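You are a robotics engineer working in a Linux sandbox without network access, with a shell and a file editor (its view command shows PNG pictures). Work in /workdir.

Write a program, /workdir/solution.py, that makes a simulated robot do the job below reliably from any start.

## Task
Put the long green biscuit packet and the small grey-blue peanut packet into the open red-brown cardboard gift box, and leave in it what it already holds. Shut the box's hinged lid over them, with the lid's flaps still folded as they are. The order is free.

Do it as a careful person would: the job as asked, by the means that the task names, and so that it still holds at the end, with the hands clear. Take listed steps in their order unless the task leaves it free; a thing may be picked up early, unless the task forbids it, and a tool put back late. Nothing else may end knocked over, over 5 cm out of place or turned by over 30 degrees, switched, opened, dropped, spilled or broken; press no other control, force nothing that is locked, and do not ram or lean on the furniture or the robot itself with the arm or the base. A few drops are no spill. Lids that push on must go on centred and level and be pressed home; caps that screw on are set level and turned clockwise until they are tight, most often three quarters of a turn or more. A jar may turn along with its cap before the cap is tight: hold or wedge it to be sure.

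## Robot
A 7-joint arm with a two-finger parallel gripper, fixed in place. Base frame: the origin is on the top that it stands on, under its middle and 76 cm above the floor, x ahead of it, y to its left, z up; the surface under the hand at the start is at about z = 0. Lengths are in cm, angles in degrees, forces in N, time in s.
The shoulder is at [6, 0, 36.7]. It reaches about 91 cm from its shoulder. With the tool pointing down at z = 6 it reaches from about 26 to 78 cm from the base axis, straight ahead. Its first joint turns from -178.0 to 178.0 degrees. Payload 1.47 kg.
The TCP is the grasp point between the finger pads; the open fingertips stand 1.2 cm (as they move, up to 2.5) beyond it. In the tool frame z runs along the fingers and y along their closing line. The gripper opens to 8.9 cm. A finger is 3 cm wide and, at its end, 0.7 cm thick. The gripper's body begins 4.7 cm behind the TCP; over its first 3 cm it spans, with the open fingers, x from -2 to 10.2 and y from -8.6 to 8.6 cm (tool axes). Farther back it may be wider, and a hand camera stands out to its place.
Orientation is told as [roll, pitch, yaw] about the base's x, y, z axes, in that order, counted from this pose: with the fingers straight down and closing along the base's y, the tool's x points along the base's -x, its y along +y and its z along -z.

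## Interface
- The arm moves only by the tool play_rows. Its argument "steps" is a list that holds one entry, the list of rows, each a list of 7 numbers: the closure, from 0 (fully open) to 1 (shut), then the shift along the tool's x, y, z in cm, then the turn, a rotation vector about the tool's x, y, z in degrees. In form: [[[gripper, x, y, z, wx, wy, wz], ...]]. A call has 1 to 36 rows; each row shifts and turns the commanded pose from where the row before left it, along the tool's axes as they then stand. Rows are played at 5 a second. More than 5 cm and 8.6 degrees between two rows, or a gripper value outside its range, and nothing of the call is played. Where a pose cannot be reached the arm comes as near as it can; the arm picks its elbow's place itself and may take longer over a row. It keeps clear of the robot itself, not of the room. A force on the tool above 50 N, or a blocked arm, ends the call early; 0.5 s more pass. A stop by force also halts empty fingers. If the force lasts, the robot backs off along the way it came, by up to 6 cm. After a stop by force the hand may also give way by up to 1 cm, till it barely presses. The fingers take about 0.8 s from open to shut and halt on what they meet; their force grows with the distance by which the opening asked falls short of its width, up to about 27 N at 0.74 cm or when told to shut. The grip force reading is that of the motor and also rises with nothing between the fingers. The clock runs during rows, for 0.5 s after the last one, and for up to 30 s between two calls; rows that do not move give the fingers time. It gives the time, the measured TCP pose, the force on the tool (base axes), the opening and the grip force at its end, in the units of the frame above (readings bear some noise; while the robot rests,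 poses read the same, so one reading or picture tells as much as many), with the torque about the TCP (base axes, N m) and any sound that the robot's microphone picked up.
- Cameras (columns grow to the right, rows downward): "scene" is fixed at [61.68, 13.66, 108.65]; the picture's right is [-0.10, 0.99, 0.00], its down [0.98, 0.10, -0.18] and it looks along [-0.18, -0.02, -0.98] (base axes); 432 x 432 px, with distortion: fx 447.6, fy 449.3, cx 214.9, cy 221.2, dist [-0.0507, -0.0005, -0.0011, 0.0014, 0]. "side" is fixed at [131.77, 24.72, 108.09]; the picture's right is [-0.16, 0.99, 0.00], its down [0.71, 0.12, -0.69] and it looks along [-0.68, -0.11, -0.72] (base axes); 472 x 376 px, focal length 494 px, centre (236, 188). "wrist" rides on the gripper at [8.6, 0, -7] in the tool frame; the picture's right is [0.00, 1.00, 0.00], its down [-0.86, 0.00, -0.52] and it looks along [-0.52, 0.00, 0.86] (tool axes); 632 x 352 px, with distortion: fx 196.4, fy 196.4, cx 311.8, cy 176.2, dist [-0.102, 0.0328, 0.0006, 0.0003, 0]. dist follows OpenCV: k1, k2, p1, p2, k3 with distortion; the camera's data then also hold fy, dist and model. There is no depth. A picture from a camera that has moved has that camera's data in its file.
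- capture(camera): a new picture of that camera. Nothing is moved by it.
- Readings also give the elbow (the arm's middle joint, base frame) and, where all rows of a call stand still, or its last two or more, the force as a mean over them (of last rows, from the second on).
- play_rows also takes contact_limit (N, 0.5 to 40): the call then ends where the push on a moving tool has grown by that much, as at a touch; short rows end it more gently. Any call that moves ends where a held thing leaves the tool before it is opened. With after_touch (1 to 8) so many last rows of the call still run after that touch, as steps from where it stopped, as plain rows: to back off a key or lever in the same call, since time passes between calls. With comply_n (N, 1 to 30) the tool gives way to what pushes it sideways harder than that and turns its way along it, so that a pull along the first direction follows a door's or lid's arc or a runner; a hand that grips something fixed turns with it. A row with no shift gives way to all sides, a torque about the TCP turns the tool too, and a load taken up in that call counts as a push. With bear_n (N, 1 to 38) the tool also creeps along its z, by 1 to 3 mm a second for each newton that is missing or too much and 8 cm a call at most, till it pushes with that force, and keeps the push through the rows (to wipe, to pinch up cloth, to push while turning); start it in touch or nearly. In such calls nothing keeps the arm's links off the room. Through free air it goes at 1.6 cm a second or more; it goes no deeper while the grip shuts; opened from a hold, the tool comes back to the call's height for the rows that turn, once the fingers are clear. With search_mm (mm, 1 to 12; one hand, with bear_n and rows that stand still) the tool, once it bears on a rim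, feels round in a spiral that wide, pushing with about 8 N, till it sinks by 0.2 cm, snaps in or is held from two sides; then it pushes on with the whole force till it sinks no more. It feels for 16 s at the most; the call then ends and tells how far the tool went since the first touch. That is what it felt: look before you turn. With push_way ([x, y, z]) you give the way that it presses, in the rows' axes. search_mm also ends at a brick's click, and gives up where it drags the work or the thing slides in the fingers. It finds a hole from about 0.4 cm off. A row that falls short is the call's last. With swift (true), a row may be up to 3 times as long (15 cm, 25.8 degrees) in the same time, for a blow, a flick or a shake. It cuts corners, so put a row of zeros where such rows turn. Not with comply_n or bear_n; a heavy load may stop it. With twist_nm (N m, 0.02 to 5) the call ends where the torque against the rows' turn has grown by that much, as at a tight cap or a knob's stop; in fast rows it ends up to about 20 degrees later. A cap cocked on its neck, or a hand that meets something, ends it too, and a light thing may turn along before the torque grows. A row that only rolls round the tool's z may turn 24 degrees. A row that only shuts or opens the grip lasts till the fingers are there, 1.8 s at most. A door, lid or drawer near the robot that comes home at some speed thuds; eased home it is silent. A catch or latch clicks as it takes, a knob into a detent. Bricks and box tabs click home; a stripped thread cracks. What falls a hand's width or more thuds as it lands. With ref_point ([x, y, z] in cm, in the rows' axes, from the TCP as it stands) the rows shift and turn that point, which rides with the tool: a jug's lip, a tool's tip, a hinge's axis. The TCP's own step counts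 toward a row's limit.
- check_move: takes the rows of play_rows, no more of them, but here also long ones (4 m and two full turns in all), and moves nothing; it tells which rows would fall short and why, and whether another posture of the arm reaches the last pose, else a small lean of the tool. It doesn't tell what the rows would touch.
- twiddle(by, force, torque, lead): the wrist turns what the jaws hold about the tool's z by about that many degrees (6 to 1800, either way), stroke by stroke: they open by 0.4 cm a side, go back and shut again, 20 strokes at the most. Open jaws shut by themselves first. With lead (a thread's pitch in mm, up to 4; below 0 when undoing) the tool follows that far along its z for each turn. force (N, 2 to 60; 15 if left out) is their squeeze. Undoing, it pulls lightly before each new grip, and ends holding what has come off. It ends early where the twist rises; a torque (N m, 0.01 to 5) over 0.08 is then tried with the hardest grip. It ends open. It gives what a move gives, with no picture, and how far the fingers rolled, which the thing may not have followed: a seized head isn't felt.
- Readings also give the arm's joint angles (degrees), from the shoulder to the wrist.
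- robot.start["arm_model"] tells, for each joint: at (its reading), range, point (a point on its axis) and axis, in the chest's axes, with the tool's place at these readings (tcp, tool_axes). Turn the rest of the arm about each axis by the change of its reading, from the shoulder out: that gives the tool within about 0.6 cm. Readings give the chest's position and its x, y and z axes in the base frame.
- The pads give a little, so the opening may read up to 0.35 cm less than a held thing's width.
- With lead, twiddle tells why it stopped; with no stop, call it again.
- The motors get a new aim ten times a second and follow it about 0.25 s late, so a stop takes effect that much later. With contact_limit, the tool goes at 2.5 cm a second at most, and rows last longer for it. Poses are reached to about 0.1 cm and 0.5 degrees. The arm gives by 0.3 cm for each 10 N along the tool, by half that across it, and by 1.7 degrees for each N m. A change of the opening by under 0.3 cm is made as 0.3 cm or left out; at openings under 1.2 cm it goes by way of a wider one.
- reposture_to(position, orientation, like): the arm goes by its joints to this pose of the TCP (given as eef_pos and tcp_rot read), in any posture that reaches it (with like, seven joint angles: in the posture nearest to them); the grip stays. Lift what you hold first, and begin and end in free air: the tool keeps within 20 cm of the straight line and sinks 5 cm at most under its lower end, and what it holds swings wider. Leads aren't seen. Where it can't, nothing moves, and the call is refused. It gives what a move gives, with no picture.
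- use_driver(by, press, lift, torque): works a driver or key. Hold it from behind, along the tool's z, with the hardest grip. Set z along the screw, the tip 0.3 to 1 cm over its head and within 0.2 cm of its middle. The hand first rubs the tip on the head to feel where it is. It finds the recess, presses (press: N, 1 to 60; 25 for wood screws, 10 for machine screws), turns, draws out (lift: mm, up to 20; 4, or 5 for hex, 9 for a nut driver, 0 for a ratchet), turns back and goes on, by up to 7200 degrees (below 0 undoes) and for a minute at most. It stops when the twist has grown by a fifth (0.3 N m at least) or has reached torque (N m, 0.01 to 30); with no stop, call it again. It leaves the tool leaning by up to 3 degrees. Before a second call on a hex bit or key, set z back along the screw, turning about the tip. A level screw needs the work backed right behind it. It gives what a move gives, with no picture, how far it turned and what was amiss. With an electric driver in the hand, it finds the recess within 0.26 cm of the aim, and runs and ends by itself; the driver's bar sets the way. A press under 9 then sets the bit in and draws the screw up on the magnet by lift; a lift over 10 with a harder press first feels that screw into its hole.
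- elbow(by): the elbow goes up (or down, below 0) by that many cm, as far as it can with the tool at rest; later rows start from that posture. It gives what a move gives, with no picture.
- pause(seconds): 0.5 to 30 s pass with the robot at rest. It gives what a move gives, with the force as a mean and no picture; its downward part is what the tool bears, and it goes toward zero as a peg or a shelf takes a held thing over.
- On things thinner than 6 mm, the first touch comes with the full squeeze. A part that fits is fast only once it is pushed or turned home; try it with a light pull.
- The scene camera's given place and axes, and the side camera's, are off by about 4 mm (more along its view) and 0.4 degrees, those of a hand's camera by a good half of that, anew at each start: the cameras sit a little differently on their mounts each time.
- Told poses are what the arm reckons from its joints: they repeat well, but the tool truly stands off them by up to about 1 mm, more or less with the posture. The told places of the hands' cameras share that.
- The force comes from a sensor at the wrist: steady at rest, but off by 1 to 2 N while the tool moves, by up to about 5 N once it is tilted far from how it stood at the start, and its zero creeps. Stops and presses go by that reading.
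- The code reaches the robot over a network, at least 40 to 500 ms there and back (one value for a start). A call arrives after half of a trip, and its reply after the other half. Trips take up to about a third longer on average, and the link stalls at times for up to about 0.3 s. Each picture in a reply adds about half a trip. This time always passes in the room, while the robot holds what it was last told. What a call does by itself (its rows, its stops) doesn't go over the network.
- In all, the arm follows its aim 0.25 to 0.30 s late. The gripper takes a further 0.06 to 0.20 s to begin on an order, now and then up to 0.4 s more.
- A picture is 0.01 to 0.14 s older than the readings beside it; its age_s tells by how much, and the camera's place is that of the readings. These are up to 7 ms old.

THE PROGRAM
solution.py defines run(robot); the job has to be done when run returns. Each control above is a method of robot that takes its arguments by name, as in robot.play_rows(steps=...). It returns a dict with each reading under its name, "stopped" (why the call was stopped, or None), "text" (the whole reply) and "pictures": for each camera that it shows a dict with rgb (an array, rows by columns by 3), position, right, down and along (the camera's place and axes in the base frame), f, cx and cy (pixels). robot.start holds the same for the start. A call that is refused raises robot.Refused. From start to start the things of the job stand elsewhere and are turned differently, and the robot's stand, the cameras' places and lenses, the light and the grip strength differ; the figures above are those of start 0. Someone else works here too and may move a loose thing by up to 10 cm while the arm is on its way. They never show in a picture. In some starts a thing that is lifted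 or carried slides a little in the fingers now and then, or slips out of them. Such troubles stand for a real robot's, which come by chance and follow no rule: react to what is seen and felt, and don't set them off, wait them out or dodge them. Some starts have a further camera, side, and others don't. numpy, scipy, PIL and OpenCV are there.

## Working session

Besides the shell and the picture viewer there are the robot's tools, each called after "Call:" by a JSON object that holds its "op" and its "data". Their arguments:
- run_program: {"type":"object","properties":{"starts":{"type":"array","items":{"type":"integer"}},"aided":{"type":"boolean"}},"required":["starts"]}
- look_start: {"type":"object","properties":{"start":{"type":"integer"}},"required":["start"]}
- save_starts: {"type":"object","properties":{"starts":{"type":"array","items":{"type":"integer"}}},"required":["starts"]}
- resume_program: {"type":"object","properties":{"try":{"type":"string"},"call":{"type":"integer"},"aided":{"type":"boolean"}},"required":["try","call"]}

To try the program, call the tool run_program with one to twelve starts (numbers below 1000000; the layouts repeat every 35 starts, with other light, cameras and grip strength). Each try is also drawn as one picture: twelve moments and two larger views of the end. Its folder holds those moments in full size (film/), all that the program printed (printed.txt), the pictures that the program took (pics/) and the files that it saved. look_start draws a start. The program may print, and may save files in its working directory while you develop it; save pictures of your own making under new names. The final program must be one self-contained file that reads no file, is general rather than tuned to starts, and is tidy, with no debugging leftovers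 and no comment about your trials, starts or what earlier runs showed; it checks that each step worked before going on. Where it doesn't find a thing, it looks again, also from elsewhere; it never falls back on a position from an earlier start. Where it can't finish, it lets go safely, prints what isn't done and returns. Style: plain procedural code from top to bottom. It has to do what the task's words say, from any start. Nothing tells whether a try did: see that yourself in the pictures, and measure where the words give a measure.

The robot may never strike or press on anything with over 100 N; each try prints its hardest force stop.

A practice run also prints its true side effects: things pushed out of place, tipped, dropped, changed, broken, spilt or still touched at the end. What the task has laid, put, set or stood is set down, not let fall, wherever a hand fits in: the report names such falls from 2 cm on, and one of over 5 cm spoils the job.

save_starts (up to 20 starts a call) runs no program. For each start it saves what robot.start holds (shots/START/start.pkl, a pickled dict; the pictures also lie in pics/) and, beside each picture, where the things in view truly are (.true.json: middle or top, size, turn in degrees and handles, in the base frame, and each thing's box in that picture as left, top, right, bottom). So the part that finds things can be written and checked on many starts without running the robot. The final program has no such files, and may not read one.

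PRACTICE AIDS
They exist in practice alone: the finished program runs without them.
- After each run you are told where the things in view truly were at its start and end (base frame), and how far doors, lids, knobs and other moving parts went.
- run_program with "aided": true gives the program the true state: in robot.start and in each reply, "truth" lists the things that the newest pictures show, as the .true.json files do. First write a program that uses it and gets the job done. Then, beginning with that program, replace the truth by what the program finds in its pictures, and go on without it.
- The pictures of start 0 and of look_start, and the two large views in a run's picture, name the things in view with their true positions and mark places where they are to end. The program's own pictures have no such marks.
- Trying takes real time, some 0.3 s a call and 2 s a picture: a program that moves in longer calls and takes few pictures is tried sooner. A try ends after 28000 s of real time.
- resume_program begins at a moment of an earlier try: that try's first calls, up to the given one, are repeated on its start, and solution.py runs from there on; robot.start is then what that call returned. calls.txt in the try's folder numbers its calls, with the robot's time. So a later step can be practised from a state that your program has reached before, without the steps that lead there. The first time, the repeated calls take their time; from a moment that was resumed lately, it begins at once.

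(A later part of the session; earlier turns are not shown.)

```bash
cd /workdir; cat dev/p2_vision.py
```

```text
# ---------------------------------------------------------------- pictures

def colour_features(rgb):
    """Log brightness, log red over green and log blue over green."""
    log = np.log(rgb.astype(np.float32) + 4.0)
    return np.stack([log.mean(-1), log[..., 0] - log[..., 1], log[..., 2] - log[..., 1]], -1)


def ramp(value, zero, one):
    return np.clip((value - zero) / (one - zero), 0.0, 1.0)


def make_view(picture, centres, radii, on_hand):
    """A picture without distortion and colour cast; the balls that cover the robot are masked out."""
    height, width = picture["rgb"].shape[:2]
    lens = np.array([[picture["f"], 0, picture["cx"]], [0, picture.get("fy", picture["f"]), picture["cy"]], [0, 0, 1]])
    maps = cv2.initUndistortRectifyMap(lens, np.array(picture.get("dist", [0.0] * 5), float), None, lens,
                                       (width, height), cv2.CV_32FC1)
    rgb = cv2.remap(np.ascontiguousarray(picture["rgb"]), *maps, cv2.INTER_LINEAR).astype(np.float32)
    view = dict(lens=lens, eye=np.array(picture["position"], float),
                axes=np.array([picture["right"], picture["down"], picture["along"]], float))
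    valid = (maps[0] > 1) & (maps[0] < width - 2) & (maps[1] > 1) & (maps[1] < height - 2)
    if on_hand:
        valid[int(picture["cy"] + 0.69 * picture["f"]):] = False
    rays = unit(pixel_rays(view, np.stack(np.meshgrid(np.arange(width), np.arange(height)), -1))).astype(np.float32)
    for offset, radius in zip((centres - view["eye"]).astype(np.float32), radii):
        if np.linalg.norm(offset) > radius + 2.5:
            valid &= rays @ offset < np.sqrt(offset @ offset - radius ** 2)
    soft = colour_features(cv2.GaussianBlur(rgb, (0, 0), 5))
    cloth = valid & (soft[..., 2] - soft[..., 1] > 0.18) & (soft[..., 2] > 0.09) & (soft[..., 0] < 5.0)
    colour = colour_features(cv2.GaussianBlur(rgb, (0, 0), 0.6))
    if cloth.mean() > 0.02:
        colour += np.float32(CLOTH) - np.median(soft[cloth], 0)
    hue = np.degrees(np.arctan2(colour[..., 2], colour[..., 1]))
    strong = ramp(np.hypot(colour[..., 1], colour[..., 2]), 0.08, 0.22)
    red = strong * ramp(hue, -49, -37) * ramp(hue, 6, -4) * ramp(colour[..., 1], 1.1, 0.85)
    tan = strong * ramp(hue, -37, -49) * ramp(hue, -88, -76)
    view.update(valid=valid.astype(np.float32), colour=colour, cloth=cloth.astype(np.float32),
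                card=np.stack([red * valid, tan * valid, valid], -1).astype(np.float32))
    return view


def pixel_rays(view, pixels):
    lens = view["lens"]
    flat = (pixels - lens[:2, 2]) / lens.diagonal()[:2]
    return flat @ view["axes"][:2] + view["axes"][2]


def pixels_of(view, points):
    seen = (points - view["eye"]) @ (view["lens"] @ view["axes"]).T
    return np.where(seen[..., 2:] > 1.0, seen[..., :2] / np.maximum(seen[..., 2:], 1.0), -9.0).astype(np.float32)


def on_level(view, pixels, z):
    rays = pixel_rays(view, pixels)
    return view["eye"] + rays * ((z - view["eye"][2]) / rays[..., 2])[..., None]


def sample(view, layer, points):
    """A layer of a view at a two-dimensional array of points; zero outside the picture."""
    return cv2.remap(view[layer], pixels_of(view, points), None, cv2.INTER_LINEAR)


def level_grid(centre, half, step):
    span = np.arange(-half, half + step / 2, step)
    return np.stack([*np.meshgrid(span, span), np.zeros((len(span), len(span)))], -1) + centre


def corrected(view, error):
    """A view of the hand's camera with the error of its mount (shift, then turn) taken out."""
    return dict(view, eye=view["eye"] + error[:3] @ view["axes"],
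                axes=Rotation.from_rotvec(error[3:], degrees=True).as_matrix() @ view["axes"])


def mount_error(views, centre):
    """The error of the hand camera's mount that makes the table cloth agree between its views."""
    grid, pairs = level_grid([centre[0], centre[1], 0.0], 36.0, 0.18), []
    flat = [np.clip(sample(view, "colour", grid)[..., 0] * 70 - 170, 0, 255).astype(np.uint8) for view in views]
    for i, j in itertools.combinations(range(len(views)), 2):
        shared = (sample(views[i], "cloth", grid) * sample(views[j], "cloth", grid) > 0.9).astype(np.uint8)
        first = cv2.goodFeaturesToTrack(flat[i], 300, 0.02, 10, mask=cv2.erode(shared, np.ones((21, 21))))
        if first is None:
            continue
        second, found, _ = cv2.calcOpticalFlowPyrLK(flat[i], flat[j], first, None, winSize=(25, 25), maxLevel=1)
        good = (found[:, 0] == 1) & (np.linalg.norm(second - first, axis=2)[:, 0] < 10)
        spots = [grid[0, 0] + 0.18 * np.c_[cells[good, 0], np.zeros(good.sum())] for cells in (first, second)]
        pairs.append((views[i], pixels_of(views[i], spots[0]), views[j], pixels_of(views[j], spots[1])))
    if sum(len(pair[1]) for pair in pairs) < 30:
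        return np.zeros(6)

    def mismatch(error):
        gaps = [on_level(corrected(a, error), pa, 0.0) - on_level(corrected(b, error), pb, 0.0) for a, pa, b, pb in pairs]
        return np.r_[np.vstack(gaps)[:, :2].ravel(), 0.3 * error]

    return optimize.least_squares(mismatch, np.zeros(6), loss="soft_l1", f_scale=0.08).x


def raised_points(first, second):
    """Points that stand above the table, from two views of the hand's camera taken side by side."""
    def local(image):
        return cv2.blur(image, (9, 9))

    height, width = first["valid"].shape
    pixels = np.stack(np.meshgrid(np.arange(0, width, 2), np.arange(0, height, 2)), -1)
    here, valid = first["colour"][::2, ::2, 0].copy(), first["valid"][::2, ::2].copy()
    spread = local(here * here) - local(here) ** 2
    levels = np.r_[-76.0, -20.0, -0.7, 0.0, 0.7, 1.5, np.arange(2.5, 19.0, 0.75)]
    matches = []
    for z in levels:
        points = on_level(first, pixels, z)
        there = sample(second, "colour", points)[..., 0]
        match = (local(here * there) - local(here) * local(there)) / np.sqrt(
            (spread + 5e-4) * (local(there * there) - local(there) ** 2 + 5e-4))
        matches.append(np.where(local(valid * sample(second, "valid", points)) > 0.99, match, np.nan))
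    matches = np.array(matches)
    low = np.nan_to_num(matches[levels < 2], nan=1.0).max(0)
    matches = np.nan_to_num(matches, nan=-1.0)
    z = levels[matches.argmax(0)].astype(np.float32)
    sure = (matches.max(0) > np.maximum(0.8, low + 0.2)) & (pixel_rays(first, pixels)[..., 2] < -0.3)
    sure &= (ndimage.maximum_filter(z, 3) - ndimage.minimum_filter(z, 3)) < 2.0
    sure = ndimage.binary_opening(sure, np.ones((3, 3)))
    return on_level(first, pixels[sure], z[sure])


# ---------------------------------------------------------------- finding the box

def card_sights(views, box, step):
    """For each view: the points of the card that it sees, their areas, and which show the red outside."""
    panels, sights = box_panels(box[3]), []
    points, areas = panel_points(panels, step)
    for view in views:
        eye = to_frame(box, view["eye"])
        facing = (areas * unit(eye - points)).sum(1)
        lit = (points[:, 2] > WAFER_TOP + 0.5) & (points[:, 0] < BOX_X + 0.05)
        seen = ~hidden_by(panels, points, eye) & ((facing > 0) | lit)
        sights.append((view, points[seen], np.abs(facing[seen]), facing[seen] > 0))
    return sights


def card_agreement(sights, boxes):
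    """For each box: the area with the expected colour less that without, and the area in view."""
    rotations, origins = turn("z", boxes[:, 2:3]), boxes[:, :3] * [1, 1, 0]
    score, total = np.zeros(len(boxes)), np.zeros(len(boxes))
    for view, points, areas, outside in sights:
        red, tan, valid = np.moveaxis(sample(view, "card", placed(points, origins, rotations)), -1, 0)
        weights = areas * np.where(outside, 1.0, 0.4)
        score += (np.where(outside, 2 * red - 0.5 * tan, 2 * tan - 0.5 * red) - valid) @ weights
        total += valid @ weights
    return score, total


def fit_box(views, box, steps=(1.2, 0.6, 0.3, 0.15, 0.07)):
    """The box that fits the views best near a guess, and how well it fits (up to 1)."""
    box, moves = np.array(box, float), combos([0, -1, 1], [0, -1, 1], [0, -5, 5], [0])
    for step in steps:
        sights = card_sights(views, box, max(0.35, step))
        for _ in range(8):
            score, total = card_agreement(sights, box + step * moves)
            best = score.argmax()
            box += step * moves[best]
            if best == 0:
                break
    return box, score[best] / max(total[best], 120.0)


def fit_lid(views, box, angles):
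    """The box with that one of the lid angles which fits the views best."""
    boxes = [np.r_[box[:3], angle] for angle in angles]
    return max(boxes, key=lambda b: card_agreement(card_sights(views, b, 0.35), b[None])[0][0])


def find_boxes(views, lid):
    """Places where the views may show the box, the likeliest first, each with its fit."""
    guesses, shifts = [], combos([-4.5, -1.5, 1.5, 4.5], [-4.5, -1.5, 1.5, 4.5], [0], [0])
    for x, y in combos(np.arange(-30, 100, 12), np.arange(-96, 97, 12)):
        around = block_points([x - 13, y - 13, 2], [x + 13, y + 13, 20], 2.5)[None]
        if not 18 < np.hypot(x - 6, y) < 98 or sum(sample(v, "card", around)[..., 0].mean() for v in views) < 0.04:
            continue
        for yaw in range(0, 360, 20):
            boxes = np.array([x, y, yaw, lid]) + shifts
            score = card_agreement(card_sights(views, np.array([x, y, yaw, lid]), 2.5), boxes)[0]
            guesses.append((score.max(), boxes[score.argmax()]))
    guesses.sort(key=lambda guess: -guess[0])
    fits = [fit_box(views, box, (1.6, 0.8, 0.4)) for _, box in guesses[:12]]
    return sorted(fits, key=lambda fit: -fit[1])


# ---------------------------------------------------------------- finding a packet

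def packet_pattern(name, yaw, step, rim):
    """A drawing of a packet on the cloth seen from above, and the part that counts: up to rim beyond its edge."""
    packet = PACKETS[name]
    x, y, _ = np.moveaxis(level_grid([0, 0, 0], step * np.ceil(7.2 / step), step) @ turn("z", yaw), -1, 0)
    edge = np.maximum(np.abs(x) - packet["size"][0] / 2 + 0.2, np.abs(y) - packet["size"][1] / 2 + 0.1)
    layers = [(edge, packet["ground"])]
    for shape, cx, cy, rx, ry, colour in packet["print"]:
        bar = np.maximum(np.abs(x - cx) - rx, np.abs(y - cy) - ry)
        layers.append((bar if shape == "bar" else (np.hypot((x - cx) / rx, (y - cy) / ry) - 1) * rx, colour))
    rgb = np.zeros(x.shape + (3,)) + [62, 72, 89]
    for outside, colour in layers:
        rgb += ramp(outside, 0.25, -0.25)[..., None] * (colour - rgb)
    return colour_features(rgb), (edge < rim).astype(np.float32)


def packet_likeness(view, name, grid, step, yaws, rim=1.0):
    """How like the packet each place of a level grid looks (up to 1), for each of the yaws."""
    def summed(image, kernel):
        return cv2.filter2D(image, -1, kernel, borderType=cv2.BORDER_CONSTANT)

    weights, cloth = np.float32([0.4, 1.0, 1.0]), np.float32(CLOTH)
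    seen = (sample(view, "colour", grid) - cloth) * weights * (sample(view, "valid", grid) > 0.9)[..., None]
    seen = cv2.GaussianBlur(seen, (0, 0), 0.25 / step)
    layers, power, maps = cv2.split(seen), (seen ** 2).sum(-1), []
    for yaw in yaws:
        pattern, part = packet_pattern(name, yaw, step, rim)
        part /= part.sum()
        pattern = (pattern - cloth) * weights
        mean = (pattern * part[..., None]).sum((0, 1))
        pattern -= mean
        means = [summed(layer, part) for layer in layers]
        shared = sum(summed(layer, pattern[..., k] * part) for k, layer in enumerate(layers))
        spread = summed(power, part) - sum(m * m for m in means) + ((pattern ** 2).sum(-1) * part).sum()
        tint = (means[1] - mean[1]) ** 2 + (means[2] - mean[2]) ** 2
        maps.append(2 * shared / (spread + tint))
    return np.array(maps)


def find_packets(views, name):
    """Places (x, y, yaw, z) where the views may show the packet, the likeliest first."""
    step, yaws = 0.6, np.arange(0, 360, 20)
    grid = level_grid([10.0, 0.0, 1.3], 93.0, step)[:, 80:]
    maps = np.sort([ndimage.maximum_filter(packet_likeness(view, name, grid, step, yaws), (1, 3, 3))
                    * (0.7 + 0.3 * ramp(cv2.blur(sample(view, "cloth", grid), (31, 31)), 0.1, 0.45))
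                    for view in views], 0)
    likeness = 0.7 * maps[-1] + 0.3 * np.maximum(maps[-2:][0], 0)
    best = likeness.max(0) * (np.hypot(grid[..., 0] - 6, grid[..., 1]) < 96)
    found = []
    for _ in range(4):
        cell = np.unravel_index(best.argmax(), best.shape)
        found.append((np.array([*grid[cell][:2], yaws[likeness[(slice(None), *cell)].argmax()], 1.3]), best[cell]))
        best[np.linalg.norm(grid - grid[cell], axis=-1) < 6] = 0
    return found


def right_colour(view, name, packet):
    """Whether the packet's ground has the colour asked for: others of its make differ only in that."""
    ends = combos(np.linspace(-0.38, 0.38, 9), [-0.45, -0.42, 0.42, 0.45], [1]) * [*PACKETS[name]["size"], packet[3]]
    return np.median(sample(view, "colour", from_frame(packet, ends)[None])[0, :, 1]) < PACKETS[name]["redness"]


def fit_packet(views, name, centre, radius, heights, rim=1.0):
    """The packet (x, y, yaw, z) that fits close views best around a place, and its likeness."""
    def best_fit(middle, half, step, yaws, z):
        grid = level_grid([middle[0], middle[1], z], half + 7.5, step)
        likeness = np.mean([packet_likeness(view, name, grid, step, yaws, rim) for view in views], 0)
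        likeness *= np.linalg.norm(grid[..., :2] - middle[:2], axis=-1) <= half
        k, *cell = np.unravel_index(likeness.argmax(), likeness.shape)
        return np.array([*grid[tuple(cell)][:2], yaws[k], z]), likeness.max()

    rough = max((best_fit(centre, radius, 0.4, np.arange(0, 360, 10), z) for z in heights), key=lambda fit: fit[1])[0]
    return best_fit(rough, 1.0, 0.15, rough[2] + np.arange(-10, 11, 2), rough[3])


def follow_held(first, now, held):
    """The points of a held packet after it has slid and swung in the fingers between two views
    (all in the tool's frame), and how well its print then agrees between the two (up to 1)."""
    def detail(view):
        colour = cv2.GaussianBlur(view["colour"], (0, 0), 1.6)
        colour -= cv2.GaussianBlur(colour, (0, 0), 7.0)
        return dict(view, colour=np.tanh(colour * np.float32([4.0, 8.0, 8.0])))

    def moved(points, values):
        return placed(points - held[MIDDLE], held[MIDDLE] + values[:, :3], turn("y", values[:, 3:]))

    def cost(values):
        after = sample(now, "colour", moved(face, values)).reshape(len(values), -1)
        match = after @ unit(before) / (np.linalg.norm(after, axis=1) + 0.1)
        return ((values / [10, 6, 8, 150]) ** 2).sum(1) - match

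    first, now = detail(first), detail(now)
    across, along = held[12] - held[2], held[9] - held[5]
    spots = combos(np.linspace(-0.33, 0.33, 17), np.linspace(-0.05, 0.47, 29))
    face = spots @ [across, along * np.sign(along[0])] + held[MIDDLE] - np.outer(1.0 - 1.8 * spots[:, 1], UP)
    face = face[sample(first, "valid", face[None])[0] > 0.9]
    before = sample(first, "colour", face[None]).ravel()
    values, least = search(cost, [(-2.5, 2.5), (-0.8, 0.8), (-0.8, 1.6), (-30, 30)], 250)
    return moved(held, values[None])[0], -least
```

```bash
cd /workdir; cat dev/p3_plan.py
```

```text
# ---------------------------------------------------------------- planning
# A plan is the set of values with the least strain; one with more than STRAIN_LIMIT is not carried out.

def strain(value, fine, limit):
    """Zero while the value is fine, one at its limit, and steeply more beyond."""
    excess = np.maximum((value - fine) / (limit - fine), 0.0)
    return excess ** 2 + 20.0 * np.maximum(excess - 1.0, 0.0)


def box_field(lid):
    paper = block_points([-8.6, -6.5, 0.5], [PAPER_EDGE, 6.5, PAPER_TOP], 0.2)
    wafer = block_points([-8.6, -6.5, PAPER_TOP], [WAFER_EDGE, 6.5, WAFER_TOP], 0.2)
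    card = panel_points(box_panels(lid), 0.15)[0]
    return distance_field(np.vstack([card, paper, wafer]), [-15, -13, 0], [16, 21, 26], 0.2)


def room_field(points):
    columns = np.vstack([points * [1, 1, share] for share in np.linspace(0.1, 1, 10)] + [[[6, 0, 0]]])
    return distance_field(columns, [-40, -105, 0], [110, 105, 36], 1.0)


def crowding(job, positions, rotations, gap, room_to_box):
    """The strain of poses at which the hand comes near other things, the robot's stand or the box."""
    centres, radii = hand_balls(gap)
    centres = placed(centres, positions, rotations)
    total = strain((distance_at(job["room"], centres) - radii).min(1), 3.0, 0.8)
    total += strain((stand_distance(centres) - radii).min(1), 2.2, 0.5)
    if room_to_box:
        to_box = (distance_at(job["card"], to_frame(job["box"], centres)) - radii).min(1)
        total += strain(to_box, room_to_box, 0.2 * room_to_box)
    return total


def posture_strain(job, *path):
    """The strain of the arm's postures along a path of poses, each given for many plans at once."""
    joints, worst = None, 0.0
    for positions, rotations in path:
        joints, miss = inverse(job["arm"], positions, rotations, joints)
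        room = np.minimum(joints - JOINT_LOW, JOINT_HIGH - joints).min(1)
        bends = 0.3 * (strain(room, 10.0, 0.0) + strain(joints[:, 1], -30.0, -70.0)
                       + strain(np.abs(joints[:, 2]), 10.0, 80.0) + ramp(joints[:, 5], 25.0, 5.0))
        links, radii = link_balls(job["arm"], joints)
        low = strain((links[..., 2] - radii).min(1), 16.0, 8.0)
        worst = np.maximum(worst, strain(np.minimum(miss, 0.9 + 0.1 * miss), 0.05, 0.4) + bends + low)
    return worst


def lean_of(rotations):
    return np.degrees(np.arccos(np.clip(-rotations[:, 2, 2], -1, 1)))


def at_cruise(positions):
    return positions * [1, 1, 0] + CRUISE * UP


def plan_look(job, target, heading, spread):
    """A pose at cruising height from which the hand's camera sees a target, heading about as given."""
    def poses(values):
        return at_cruise(values[:, :3]), tool_rotation(*values[:, 2:].T)

    def cost(values):
        positions, rotations = poses(values)
        sight = unit(target - positions - rotations @ CAMERA)
        aside = np.degrees(np.arccos((sight * (rotations @ unit(np.array([-0.3, 0.0, 1.0])))).sum(1)))
        slant = np.degrees(np.arccos(-sight[:, 2]))
        sideways = STEREO_BASE * rotations[:, :, 1] * [1, 1, 0]
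        return (strain(aside, 0.0, 30.0) + strain(slant, 0.0, 40.0) + strain(lean_of(rotations), 0.0, 70.0)
                + 0.3 * ((values[:, 2] - heading) / spread) ** 2 + strain(stand_distance(positions), 16.0, 10.0)
                + posture_strain(job, (positions, rotations), (positions + sideways, rotations)))

    ranges = [(target[0] - 25, target[0] + 25), (target[1] - 25, target[1] + 25),
              (heading - spread, heading + spread), (-25, 35), (-20, 20)]
    positions, rotations = poses(search(cost, ranges, 150)[0][None])
    return positions[0], rotations[0]


def grasp_poses(name, packet, values):
    """For rows of (turn from the packet's length, pitch, roll, slant of the way out): the tool's
    rotation, its position at the grasp, and the shift to cruising height."""
    rotations = tool_rotation(packet[2] + 90.0 + values[:, 0], values[:, 1], values[:, 2])
    hold, width = PACKETS[name]["hold"], PACKETS[name]["size"][0]
    lowest = np.min([(rotations[:, 2] @ centres.T - radii).min(1)
                     for centres, radii in map(hand_balls, (hold, width, width + APPROACH))], 0)
    positions = [packet[0], packet[1], 0.0] - (fingertip(hold) - 0.7) * rotations[:, :, 2]
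    positions[:, 2] = packet[3] - PACKET_FACE + 0.25 - lowest
    way = UP - values[:, 3:] * rotations[:, :, 2] * [1, 1, 0]
    return rotations, positions, way * (CRUISE - positions[:, 2:])


def held_points(name, packet, values, rotations, positions):
    """A grid of points in the packet's middle plane, in the tool's frame once it is grasped."""
    grid = PACKET_GRID * [*PACKETS[name]["size"], 0]
    middle = np.tile([packet[0], packet[1], packet[3] - PACKET_FACE + 1.0], (len(values), 1))
    return (placed(grid, middle, turn("z", packet[2] + values[:, :1])) - positions[:, None]) @ rotations


def grasp_strain(job, name, packet, values):
    rotations, positions, rise = grasp_poses(name, packet, values)
    gap = PACKETS[name]["size"][0] + APPROACH
    crowd = np.max([crowding(job, positions + share * rise, rotations, gap, 1.8) for share in (0.0, 0.12, 0.3, 0.5)], 0)
    return (crowd + posture_strain(job, (positions, rotations), (positions + rise, rotations))
            + strain(np.abs(wrap(values[:, 0], 180.0)), 0.0, 19.0) + strain(np.abs(values[:, 1]), 0.0, 46.0)
            + strain(np.abs(values[:, 2]), 0.0, 13.0) + 0.2 * values[:, 3] ** 2)


def place_poses(job, held, values):
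    """For rows of (the packet's middle, heading, pitch, roll) in the box's frame: the tool's poses."""
    rotations = tool_rotation(job["box"][2] + values[:, 3], values[:, 4], values[:, 5])
    return from_frame(job["box"], values[:, :3]) - (rotations @ held[:, MIDDLE, :, None])[..., 0], rotations


def support_height(job, points):
    """The height of what lies in the box under points of its frame."""
    height = 0.1 + 1.4 * ramp(points[..., 0], PAPER_EDGE + 0.5, PAPER_EDGE - 1.0)
    height += 1.7 * ramp(points[..., 0], WAFER_EDGE + 0.5, WAFER_EDGE - 0.5)
    for name, packet in job["packed"].items():
        edge = (np.abs(to_frame(packet, points)[..., :2]) - np.array(PACKETS[name]["size"]) / 2).max(-1)
        height = np.maximum(height, (packet[3] + 0.8) * ramp(edge, 0.5, -0.5))
    return height


def place_strain(job, name, held, values):
    positions, rotations = place_poses(job, held, values)
    points = to_frame(job["box"], placed(held, positions, rotations))
    under = support_height(job, points)
    free = points[..., 2] - under - np.prod(1.0 - 1.6 * PACKET_GRID ** 2, 1)
    fall = points[:, MIDDLE, 2] - 1.0 - under.mean(1)
    spokes = points[:, CORNERS] - points[:, MIDDLE, None]
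    tilt = np.degrees(np.arccos(np.minimum(np.abs(unit(np.cross(spokes[:, 0], spokes[:, 1]))[:, 2]), 1.0)))
    corners = values[:, None, :2] + unit(spokes[..., :2]) * np.linalg.norm(spokes, axis=-1, keepdims=True)
    home, front = (2.0, 5.9) if job["packed"] else (4.0, BOX_Y)
    margin = np.minimum(([8.5, BOX_Y] - corners).min((1, 2)), (corners + [7.5, front]).min((1, 2)))
    hold, release = PACKETS[name]["hold"], PACKETS[name]["size"][0] + RELEASE
    crowd = np.max([crowding(job, positions + lift * UP, rotations, gap, 0.9 + 0.07 * lift) for lift, gap
                    in ((0, hold), (0, release), (2, release), (4, release), (7, release), (11, release))], 0)
    return (crowd + posture_strain(job, (positions, rotations), (at_cruise(positions), rotations))
            + strain(margin, 1.3, 0.2) + strain(free.min(1), 0.1, -0.7) + 2.0 * strain(fall, 0.0, 3.0)
            + strain(tilt, 0.0, 35.0) + strain(lean_of(rotations), 0.0, 70.0) + 0.1 * (values[:, 0] - home) ** 2)


def place_ranges(heading):
    return [(-2.0, 5.5), (-2.0, 2.0), (1.0, 7.0), (heading - 90.0, heading + 90.0), (-40.0, 45.0), (-35.0, 35.0)]


def plan_transfer(job, name, packet):
    """The values of the grasp that, with the best way of laying the packet in the box, strains least."""
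    def cost(values):
        grasps = values[:, :4]
        held = held_points(name, packet, grasps, *grasp_poses(name, packet, grasps)[:2])
        return grasp_strain(job, name, packet, grasps) + place_strain(job, name, held, values[:, 4:])

    plans = []
    for heading, flip in combos([-90, 90], [0, 180]):
        if not plans or heading < 0 or min(plan[1] for plan in plans) > 3.5:
            ranges = [(flip - 18, flip + 18), (-45, 45), (-13, 13), (0, 1)] + place_ranges(heading)
            plans.append(search(cost, ranges))
    return min(plans, key=lambda plan: plan[1])


def plan_place(job, name, held):
    """The values of the best way to lay the held packet in the box, and their strain."""
    plans = []
    for heading in (-90.0, 90.0):
        if not plans or plans[0][1] > 3.0:
            plans.append(search(lambda values: place_strain(job, name, held[None], values), place_ranges(heading)))
    return min(plans, key=lambda plan: plan[1])


def lid_poses(job, values, lid, clear=0.0):
    """For rows of (x, distance from the hinge, heading, pitch, roll): the poses at which the shut fingers
    rest on the lid's outside at an angle, and how near the rest of the hand then comes to the lid."""
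    along, out = lid_axes(lid)
    rotations = tool_rotation(*values[:, 2:].T)
    radius = 11.0 + (values[:, 1] - 11.0) * lid / job["box"][3]
    tips = np.outer(values[:, 0], [1, 0, 0]) + [0, BOX_Y, BOX_TOP + 0.1] + np.outer(radius, along)
    positions = tips - fingertip(0.0) * rotations[:, :, 2]
    centres, radii = hand_balls(0.0)
    finger = centres[:, 2] > fingertip(0.0) - 4.0
    balls = placed(centres, positions, rotations) - [0, BOX_Y, BOX_TOP + 0.1]
    beyond, above = np.maximum(balls @ along - LID_LENGTH, 0.0), balls @ out
    sunk = np.where(finger & (beyond < radii + 0.1), np.sqrt(np.maximum(radii ** 2 - beyond ** 2, 0)) - above, -9).max(1)
    above += sunk[:, None]
    near = (np.hypot(beyond, np.maximum(np.abs(above + 1.3) - 1.3, 0.0)) - radii)[:, ~finger].min(1)
    return from_frame(job["box"], positions + np.outer(sunk + clear, out)), turn("z", job["box"][2]) @ rotations, near


def plan_lid(job):
    """The values of the best way to push the lid shut, and their strain."""
    def cost(values):
        start, rotations, _ = lid_poses(job, values, job["box"][3], LID_CLEAR)
        crowd = np.max([crowding(job, start + lift * UP, rotations, 0.0, 1.0) for lift in (0.0, 2.0, 5.0)], 0)
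        path = [(at_cruise(start), rotations), (start, rotations)]
        for lid in job["box"][3] * np.array([1.0, 0.75, 0.5, 0.25, 0.0]):
            positions, _, near = lid_poses(job, values, lid)
            crowd = np.maximum(crowd, strain(near, 1.2, 0.1) + crowding(job, positions, rotations, 0.0, None))
        path.append((positions, rotations))
        return (crowd + posture_strain(job, *path) + strain(lean_of(rotations), 0.0, 70.0)
                + strain(np.abs(values[:, 0]), 0.0, 12.0) + strain(np.abs(values[:, 1] - 11.0), 0.0, 4.0)
                + 0.1 * np.cos(np.radians(values[:, 2])) ** 2)

    return search(cost, [(-6, 6), (9.5, 13.0), (-180, 180), (-60, 60), (-50, 50)])
```

```bash
cd /workdir; cat dev/p4_job.py; cat dev/debug.py; cat dev/build.sh dev/lg.sh
```

```text
# ---------------------------------------------------------------- moving and looking

def measured_pose(reply):
    return np.array(reply["eef_pos"], float), turn("xyz", reply["tcp_rot"]) @ TOOL_DOWN


def rows_through(job, poses, step):
    """Rows that take the commanded pose through the poses, ending with one that stands still."""
    closure, (position, rotation), rows = float(np.clip(1.0 - job["gap"] / FULL_GAP, 0, 1)), job["pose"], []
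    for goal, goal_rotation in poses:
        shift = goal - position
        twist = Rotation.from_matrix(rotation.T @ goal_rotation).as_rotvec(degrees=True)
        count = int(max(np.linalg.norm(shift) / step, np.linalg.norm(twist) / (2.0 * step))) + 1
        for _ in range(count):
            rows.append([closure, *(shift @ rotation / count).tolist(), *(twist / count).tolist()])
            rotation = rotation @ Rotation.from_rotvec(twist / count, degrees=True).as_matrix()
        position = goal
    return rows + [[closure] + [0.0] * 6]


def arrived(job, reply, pose):
    """Notes where the arm is after a call and tells whether it came to the pose."""
    position, rotation = measured_pose(reply)
    there = (not reply["stopped"] and np.linalg.norm(position - pose[0]) < 1.2
             and Rotation.from_matrix(rotation.T @ pose[1]).magnitude() < np.radians(4.0))
    job.update(reply=reply, pose=pose if there else (position, rotation))
    return there


def move(job, poses, step=4.0, **limits):
    """Takes the tool along straight lines through the poses; tells whether it got to the last."""
    rows = rows_through(job, poses, step)
    for first in range(0, len(rows), 36):
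        reply = job["robot"].play_rows(steps=[rows[first:first + 36]], **limits)
        if reply["stopped"]:
            break
    return arrived(job, reply, poses[-1])


def in_reach(job, poses):
    rows = rows_through(job, poses, 30.0)[:-1]
    return "would fall short" not in job["robot"].check_move(steps=[rows])


def set_gap(job, gap):
    job["gap"] = gap
    move(job, [job["pose"]])


def rise(job):
    position, rotation = job["pose"]
    return position[2] > CRUISE - 1.0 or move(job, [(at_cruise(position), rotation)])


def joints_for(job, pose):
    return inverse(job["arm"], pose[0][None], pose[1][None])[0][0]


def swing_to(job, pose):
    """Goes by the joints, from cruising height, to a pose at cruising height, with the elbow up."""
    rise(job)
    if job["pose"][0][2] < CRUISE - 3.0:
        return False
    orientation = Rotation.from_matrix(pose[1] @ TOOL_DOWN).as_euler("xyz", degrees=True)
    try:
        reply = job["robot"].reposture_to(position=pose[0].tolist(), orientation=orientation.tolist(),
                                          like=joints_for(job, pose).tolist())
    except job["robot"].Refused:
        return False
    return arrived(job, reply, pose)


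def carry_to(job, pose, then):
    """Carries a held packet to a pose from which the pose then is in reach: in a straight line,
    bent round the robot's column where it must be, or else by the joints."""
    shares = np.linspace(0, 1, 9)[1:-1, None]
    joints = np.array(job["reply"]["joint angles"])
    rotations = forward(job["arm"], joints + shares * (joints_for(job, pose) - joints))[1]
    spokes = [position[:2] - job["arm"]["point"][0, :2] for position in (job["pose"][0], pose[0])]
    line = spokes[0] + shares * (spokes[1] - spokes[0])
    least = np.interp(shares, [0, 0.25, 0.75, 1], [np.hypot(*spokes[0]), 28.0, 28.0, np.hypot(*spokes[1])]).clip(0, 28)
    line = unit(line) * np.maximum(np.linalg.norm(line, axis=1, keepdims=True), least) + job["arm"]["point"][0, :2]
    path = [(np.r_[point, CRUISE], rotation) for point, rotation in zip(line, rotations)] + [pose]
    return move(job, path) if in_reach(job, path + [then]) else swing_to(job, pose)


def look(job, camera="wrist", hide_held=True):
    picture, reply = job["robot"].capture(camera=camera)["pictures"][camera], job["reply"]
    position, rotation = measured_pose(reply)
    centres, radii = hand_balls(reply["finger_gap"])
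    if hide_held and job["held"] is not None:
        centres = np.vstack([centres, 0.8 * job["held"] + 0.2 * job["held"][MIDDLE]])
        radii = np.r_[radii, np.full(len(PACKET_GRID), 1.7)]
    links, link_radii = link_balls(job["arm"], np.array([reply["joint angles"]]))
    view = make_view(picture, np.vstack([centres @ rotation.T + position, links[0]]),
                     np.r_[radii + 0.15, link_radii], camera == "wrist")
    return corrected(view, job["mount"]) if camera == "wrist" else view


def look_around(job):
    return [look(job, camera) for camera in job["cameras"]]


def look_closely(job, target, heading, spread):
    """Two views of a target from side by side; what stands up around it is noted as in the way."""
    position, rotation = plan_look(job, target, heading, spread)
    swing_to(job, (position, rotation))
    views = [look(job)]
    if job["held"] is None and move(job, [(position + STEREO_BASE * rotation[:, 1] * [1, 1, 0], rotation)]):
        views.append(look(job))
        job["raised"].append(raised_points(*views))
    return views


def update_room(job):
    """Adds the newly seen raised points, without those of the box, to the things in the way."""
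    for points in job["raised"]:
        apart = distance_at(job["card"], to_frame(job["box"], points)) > 2.0
        job["things"] = np.vstack([job["things"], points[apart & (points[:, 2] > 3.5)]])
    job.update(raised=[], room=room_field(job["things"]))


def lookouts(job):
    """Yields views from all cameras: from where the arm is, then from three other places."""
    yield look_around(job)
    for bearing in np.radians([0.0, 50.0, -50.0]):
        target = np.array([6.0 + 45.0 * np.cos(bearing), 45.0 * np.sin(bearing), 0.0])
        swing_to(job, plan_look(job, target, np.degrees(bearing), 30.0))
        yield look_around(job)


# ---------------------------------------------------------------- where things are

def set_box(job, box):
    if job["box"] is None or abs(box[3] - job["box"][3]) > 2.0:
        job["card"] = box_field(box[3])
    job["box"] = box


def inspect_box(job, guess):
    """Looks at a guessed box from two sides; returns the views if the box is there."""
    views = []
    for side in (-135.0, -45.0):
        views += look_closely(job, np.array([guess[0], guess[1], 7.0]), guess[2] + side, 25.0)
    if not job["mount"].any():
        job["mount"] = mount_error(views, guess)
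        views = [corrected(view, job["mount"]) for view in views]
    box, fit = fit_box(views, guess)
    if fit < 0.5:
        job["raised"] = []
        return None
    set_box(job, fit_lid(views, box, np.arange(0.0, 131.0, 4.0)))
    update_room(job)
    return views


def locate_box(job):
    """Finds and measures the box; returns the views taken on the way, or None."""
    for overview in lookouts(job):
        for guess, fit in find_boxes(overview, LID_OPEN if job["box"] is None else job["box"][3])[:1]:
            views = inspect_box(job, guess) if fit > 0.25 else None
            if views:
                return overview + views[::2]
    return None


def box_moved(job, view):
    """Whether a view shows that the box is not where it was measured."""
    score, total = card_agreement(card_sights([view], job["box"], 0.35), job["box"][None])
    if total[0] < 30.0:
        return False
    box, fit = fit_box([view], job["box"])
    gain = (fit * max(total[0], 120.0) - score[0]) / total[0]
    far = np.linalg.norm(box[:2] - job["box"][:2]) > 0.8 or abs(box[2] - job["box"][2]) > 5.0
    return (far and gain > 0.12) or score[0] < 0.0


def locate_packet(job, name, earlier):
    """Finds a packet on the table and measures it from close by; returns (x, y, yaw, z) or None."""
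    for overview in lookouts(job):
        for guess, likeness in find_packets(overview + earlier, name)[:2]:
            if likeness < 0.35:
                continue
            target = np.array([guess[0], guess[1], PACKET_FACE])
            views = look_closely(job, target, np.degrees(np.arctan2(guess[1], guess[0] - 6.0)), 60.0)
            update_room(job)
            packet, likeness = fit_packet(views[-1:], name, guess, 14.0, [PACKET_FACE])
            if likeness > 0.62 and right_colour(views[-1], name, packet):
                return packet
        earlier = []
    return None


def look_at_box(job):
    """A view from above the box, with the hand turned as little as may be."""
    heading = np.degrees(np.arctan2(job["pose"][1][1, 0], job["pose"][1][0, 0]))
    swing_to(job, plan_look(job, np.array([*job["box"][:2], 4.0]), heading, 60.0))
    return look(job)


def packet_in_box(job, name):
    """The packet in the box's frame, if it is seen to lie inside."""
    view = look_at_box(job)
    packet, likeness = fit_packet([view], name, job["box"], 6.0, [1.3, 2.3, 3.3, 4.3], -0.1)
    x, y, _ = to_frame(job["box"], [packet[0], packet[1], 0.0])
    return np.array([x, y, packet[2] - job["box"][2], packet[3]]) if likeness > 0.45 else None


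# ---------------------------------------------------------------- the steps of the job

def hand_view(job):
    """A view of the hand's camera in the tool's frame."""
    position, rotation = measured_pose(job["reply"])
    view = look(job, hide_held=False)
    return dict(view, eye=(view["eye"] - position) @ rotation, axes=view["axes"] @ rotation)


def still_held(job):
    """Whether the packet is seen in the fingers; notes how it lies in them. Where the light on it
    has changed too much to tell, the hand swings a little: only a held thing stays put in the picture."""
    view = hand_view(job)
    held, match = follow_held(job["grip view"], view, job["grip points"])
    if match > 0.6:
        job["held"] = held
        return True
    position, rotation = job["pose"]
    held = job["grip points"] if job["held"] is None else job["held"]
    move(job, [(position, rotation @ turn("x", 9.0))])
    swung, match = follow_held(view, hand_view(job), held)
    move(job, [(position, rotation)])
    job["held"] = held if match > 0.7 and np.linalg.norm(swung[MIDDLE] - held[MIDDLE]) < 0.5 else None
    return job["held"] is not None


def let_go(job, name):
    set_gap(job, PACKETS[name]["size"][0] + RELEASE)
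    job["held"] = None


def pick_up(job, name, packet):
    """Grasps a packet and lifts it to cruising height; returns the poses by which it came up, or None."""
    values, cost = plan_transfer(job, name, packet)
    if cost > STRAIN_LIMIT:
        return None
    values = values[None, :4]
    job["gap"] = PACKETS[name]["size"][0] + APPROACH
    (rotation,), (position,), (way,) = grasp_poses(name, packet, values)
    if not swing_to(job, (position + way, rotation)):
        return None
    if box_moved(job, look(job)):
        locate_box(job)
        return None
    if not move(job, [(position + 0.26 * way, rotation)]):
        return None
    seen, likeness = fit_packet([look(job)], name, packet, 3.0, [packet[3]])
    path = [(position + share * way, rotation) for share in (0.0, 0.16, 1.0)]
    there = likeness > 0.5 and np.linalg.norm(seen[:2] - packet[:2]) < 1.3 and abs(wrap(seen[2] - packet[2])) < 9.0
    if not (there and move(job, path[:1], 0.5, contact_limit=5.0)):
        move(job, path[1:])
        return None
    set_gap(job, PACKETS[name]["hold"])
    job["grip view"] = hand_view(job)
    job["grip points"] = held_points(name, packet, values, rotation[None], position[None])[0]
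    if move(job, path[1:2], 1.5) and still_held(job) and move(job, path[2:]):
        return path
    put_back(job, name, path[:2])
    move(job, path[1:])
    return None


def put_back(job, name, path):
    move(job, path[:0:-1])
    move(job, path[:1], 0.5, contact_limit=4.0)
    let_go(job, name)


def lay_in_box(job, name):
    """Lays the held packet in the box and lets go of it; tells whether it did."""
    for _ in range(4):
        planned = job["held"]
        values, cost = plan_place(job, name, planned)
        if cost > STRAIN_LIMIT:
            return False
        (position,), (rotation,) = place_poses(job, planned[None], values[None])
        there = carry_to(job, (at_cruise(position), rotation), (position, rotation))
        if not still_held(job):
            return False
        if box_moved(job, look(job)):
            if not locate_box(job):
                return False
            continue
        if not there or np.linalg.norm(job["held"] - planned, axis=1).max() > 0.8:
            continue
        if move(job, [(position + 6.5 * UP, rotation)]):
            move(job, [(position, rotation)], 0.5, contact_limit=4.0)
        if job["pose"][0][2] < position[2] + 1.0:
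            let_go(job, name)
            move(job, [(job["pose"][0] + 5.0 * UP, rotation)], 1.2)
            return rise(job)
        rise(job)
        if not (still_held(job) and locate_box(job)):
            return False
    return False


def pack(job, name, earlier):
    """Puts one packet into the box; tells whether it is seen to lie there."""
    for _ in range(5):
        packet = locate_packet(job, name, earlier)
        if packet is None:
            return False
        earlier = []
        path = pick_up(job, name, packet)
        if path is None:
            continue
        if not lay_in_box(job, name) and job["held"] is not None:
            carry_to(job, path[-1], path[0])
            put_back(job, name, path)
            move(job, path[1:])
            continue
        inside = packet_in_box(job, name)
        if inside is not None:
            job["packed"][name] = inside
            return True
    return False


def shut_lid(job):
    """Pushes the lid shut from behind with the shut fingers; tells whether it is seen to be shut."""
    for _ in range(3):
        values, cost = plan_lid(job)
        if cost > STRAIN_LIMIT:
            return False

        def pose(lid, clear=0.0):
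            (position,), (rotation,), _ = lid_poses(job, values[None], lid, clear)
            return position, rotation

        start, rotation = pose(job["box"][3], LID_CLEAR)
        job["gap"] = 0.0
        if not swing_to(job, (at_cruise(start), rotation)) or box_moved(job, look(job)):
            if not locate_box(job):
                return False
            continue
        set_gap(job, 0.0)
        if move(job, [(start, rotation)], 1.5):
            arc = [pose(lid) for lid in np.linspace(job["box"][3], 0.0, 16)]
            move(job, arc + [pose(0.0, -0.25)], 1.5, contact_limit=7.0)
        position = job["pose"][0]
        move(job, [(position + 2.0 * UP, rotation)], 1.0)
        angle = fit_lid([look_at_box(job)], job["box"], np.arange(0.0, 131.0, 2.0))[3]
        if angle <= 4.0:
            return True
        set_box(job, np.r_[job["box"][:3], max(angle + 4.0, 20.0)])
    return False


def run(robot):
    job = dict(robot=robot, arm=arm_chain(robot.start), cameras=list(robot.start["pictures"]), reply=robot.start,
               pose=measured_pose(robot.start), gap=FULL_GAP, mount=np.zeros(6), held=None, box=None,
               raised=[], things=np.zeros((0, 3)), packed={})
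    views = locate_box(job)
    if not views:
        print("Not done: the gift box was not found; nothing is packed and the lid is not shut.")
        return
    missing = [name for name in PACKETS if not pack(job, name, views)]
    if missing:
        print("Not done: the " + " and the ".join(missing) + " could not be put into the box; its lid is left open.")
    elif not shut_lid(job):
        print("Not done: both packets are in the box, but its lid is not shut.")
    else:
        print("Done: both packets are in the box and its lid is shut.")
    rise(job)


# ---- dev only
import time as _time
_T0 = _time.process_time()
np.set_printoptions(precision=2, suppress=True, linewidth=200)
_LOG = open("log.txt", "w")
def _say(*a):
    print(*a, file=_LOG, flush=True)
def _fmt(x):
    if isinstance(x, dict): return "{}"
    if isinstance(x, np.ndarray): return str(x.round(2)).replace("\n", "") if x.size <= 12 and x.shape != (3, 3) else f"<{len(x)}>"
    if isinstance(x, (list, tuple)): return "(" + " ".join(_fmt(y) for y in x[:4]) + ")"
    if isinstance(x, (float, np.floating)): return f"{x:.2f}"
    return "" if callable(x) else str(x)
def _trace(name):
    f = globals()[name]
    def g(*a, **k):
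        t = _time.process_time(); r = f(*a, **k)
        _say(f"{name} {_fmt([x for x in a if not isinstance(x, (dict, list))])} -> {_fmt(r)} [{_time.process_time() - t:.1f}]")
        return r
    globals()[name] = g
for _n in "find_boxes find_packets fit_packet fit_lid mount_error plan_transfer plan_place plan_lid in_reach box_moved right_colour packet_in_box inspect_box lay_in_box".split(): _trace(_n)
_fit_box = fit_box
def fit_box(views, box, steps=None):
    if steps: return _fit_box(views, box, steps)
    r = _fit_box(views, box); a, t = card_agreement(card_sights(views, box, .35), box[None]); _say("fit_box", len(views), _fmt(r), f"before {a[0]:.0f}/{t[0]:.0f} after {r[1] * max(t[0], 120):.0f}"); return r
_follow = follow_held
def follow_held(a, b, held):
    h, q = _follow(a, b, held); _say("held", _fmt(h[7] - held[7]), f"swing {(h[9] - h[5] - held[9] + held[5])[2]:.1f} q {q:.2f}"); return h, q
_arrived = arrived
def arrived(job, reply, pose):
    ok = _arrived(job, reply, pose)
    _say("   ", reply["time_s"], "at", reply["eef_pos"], reply["tcp_rot"], "gap", reply["finger_gap"], "F", reply["wrist_force"], "J", [round(j) for j in reply["joint angles"]], "" if ok else f"FAILED {_fmt(pose[0])} {reply['stopped']}")
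    if not ok: print("failed move", reply["time_s"], str(reply["stopped"])[:90])
    return ok
_update_room = update_room
def update_room(job):
    _update_room(job); np.save("things.npy", job["things"].astype("f2"))
_run = run
def run(robot):
    capture = robot.capture; last = [None]
    def traced(camera):
        reply = capture(camera=camera)
        o = [f"{t['name'][:4]} {t['centre']} {t.get('yaw')} t{t.get('tilt')} {t.get('foot_top_z')}" for t in reply.get("truth", []) if t["name"] in ("biscuit packet", "peanut packet", "gift box")][:3]
        _say("  pic", camera, *([] if o == last[0] else o)); last[0] = o
        return reply
    robot.capture = traced
    _run(robot); print("cpu", round(_time.process_time() - _T0))
#!/bin/sh
cd /workdir/dev; cat p1_* p2_* p3_* p4_* > ../solution.py
[ "$1" = final ] || cat debug.py >> ../solution.py
python3 -m pyflakes ../solution.py 2>/dev/null || python3 -c "compile(open('../solution.py').read(),'s','exec')"
#!/bin/sh
# brief log of a try
grep -v "^  pic [a-z]*$" /workdir/runs/$1/log.txt | awk '/ at \[/ && !/FAILED/ {t=$1; next} /^  pic/ {next} {print t, $0}' | sed 's/  */ /g; s/ packet//; s/\[ /[/g; s/ \]/]/g' | cut -c1-${2:-150}
```

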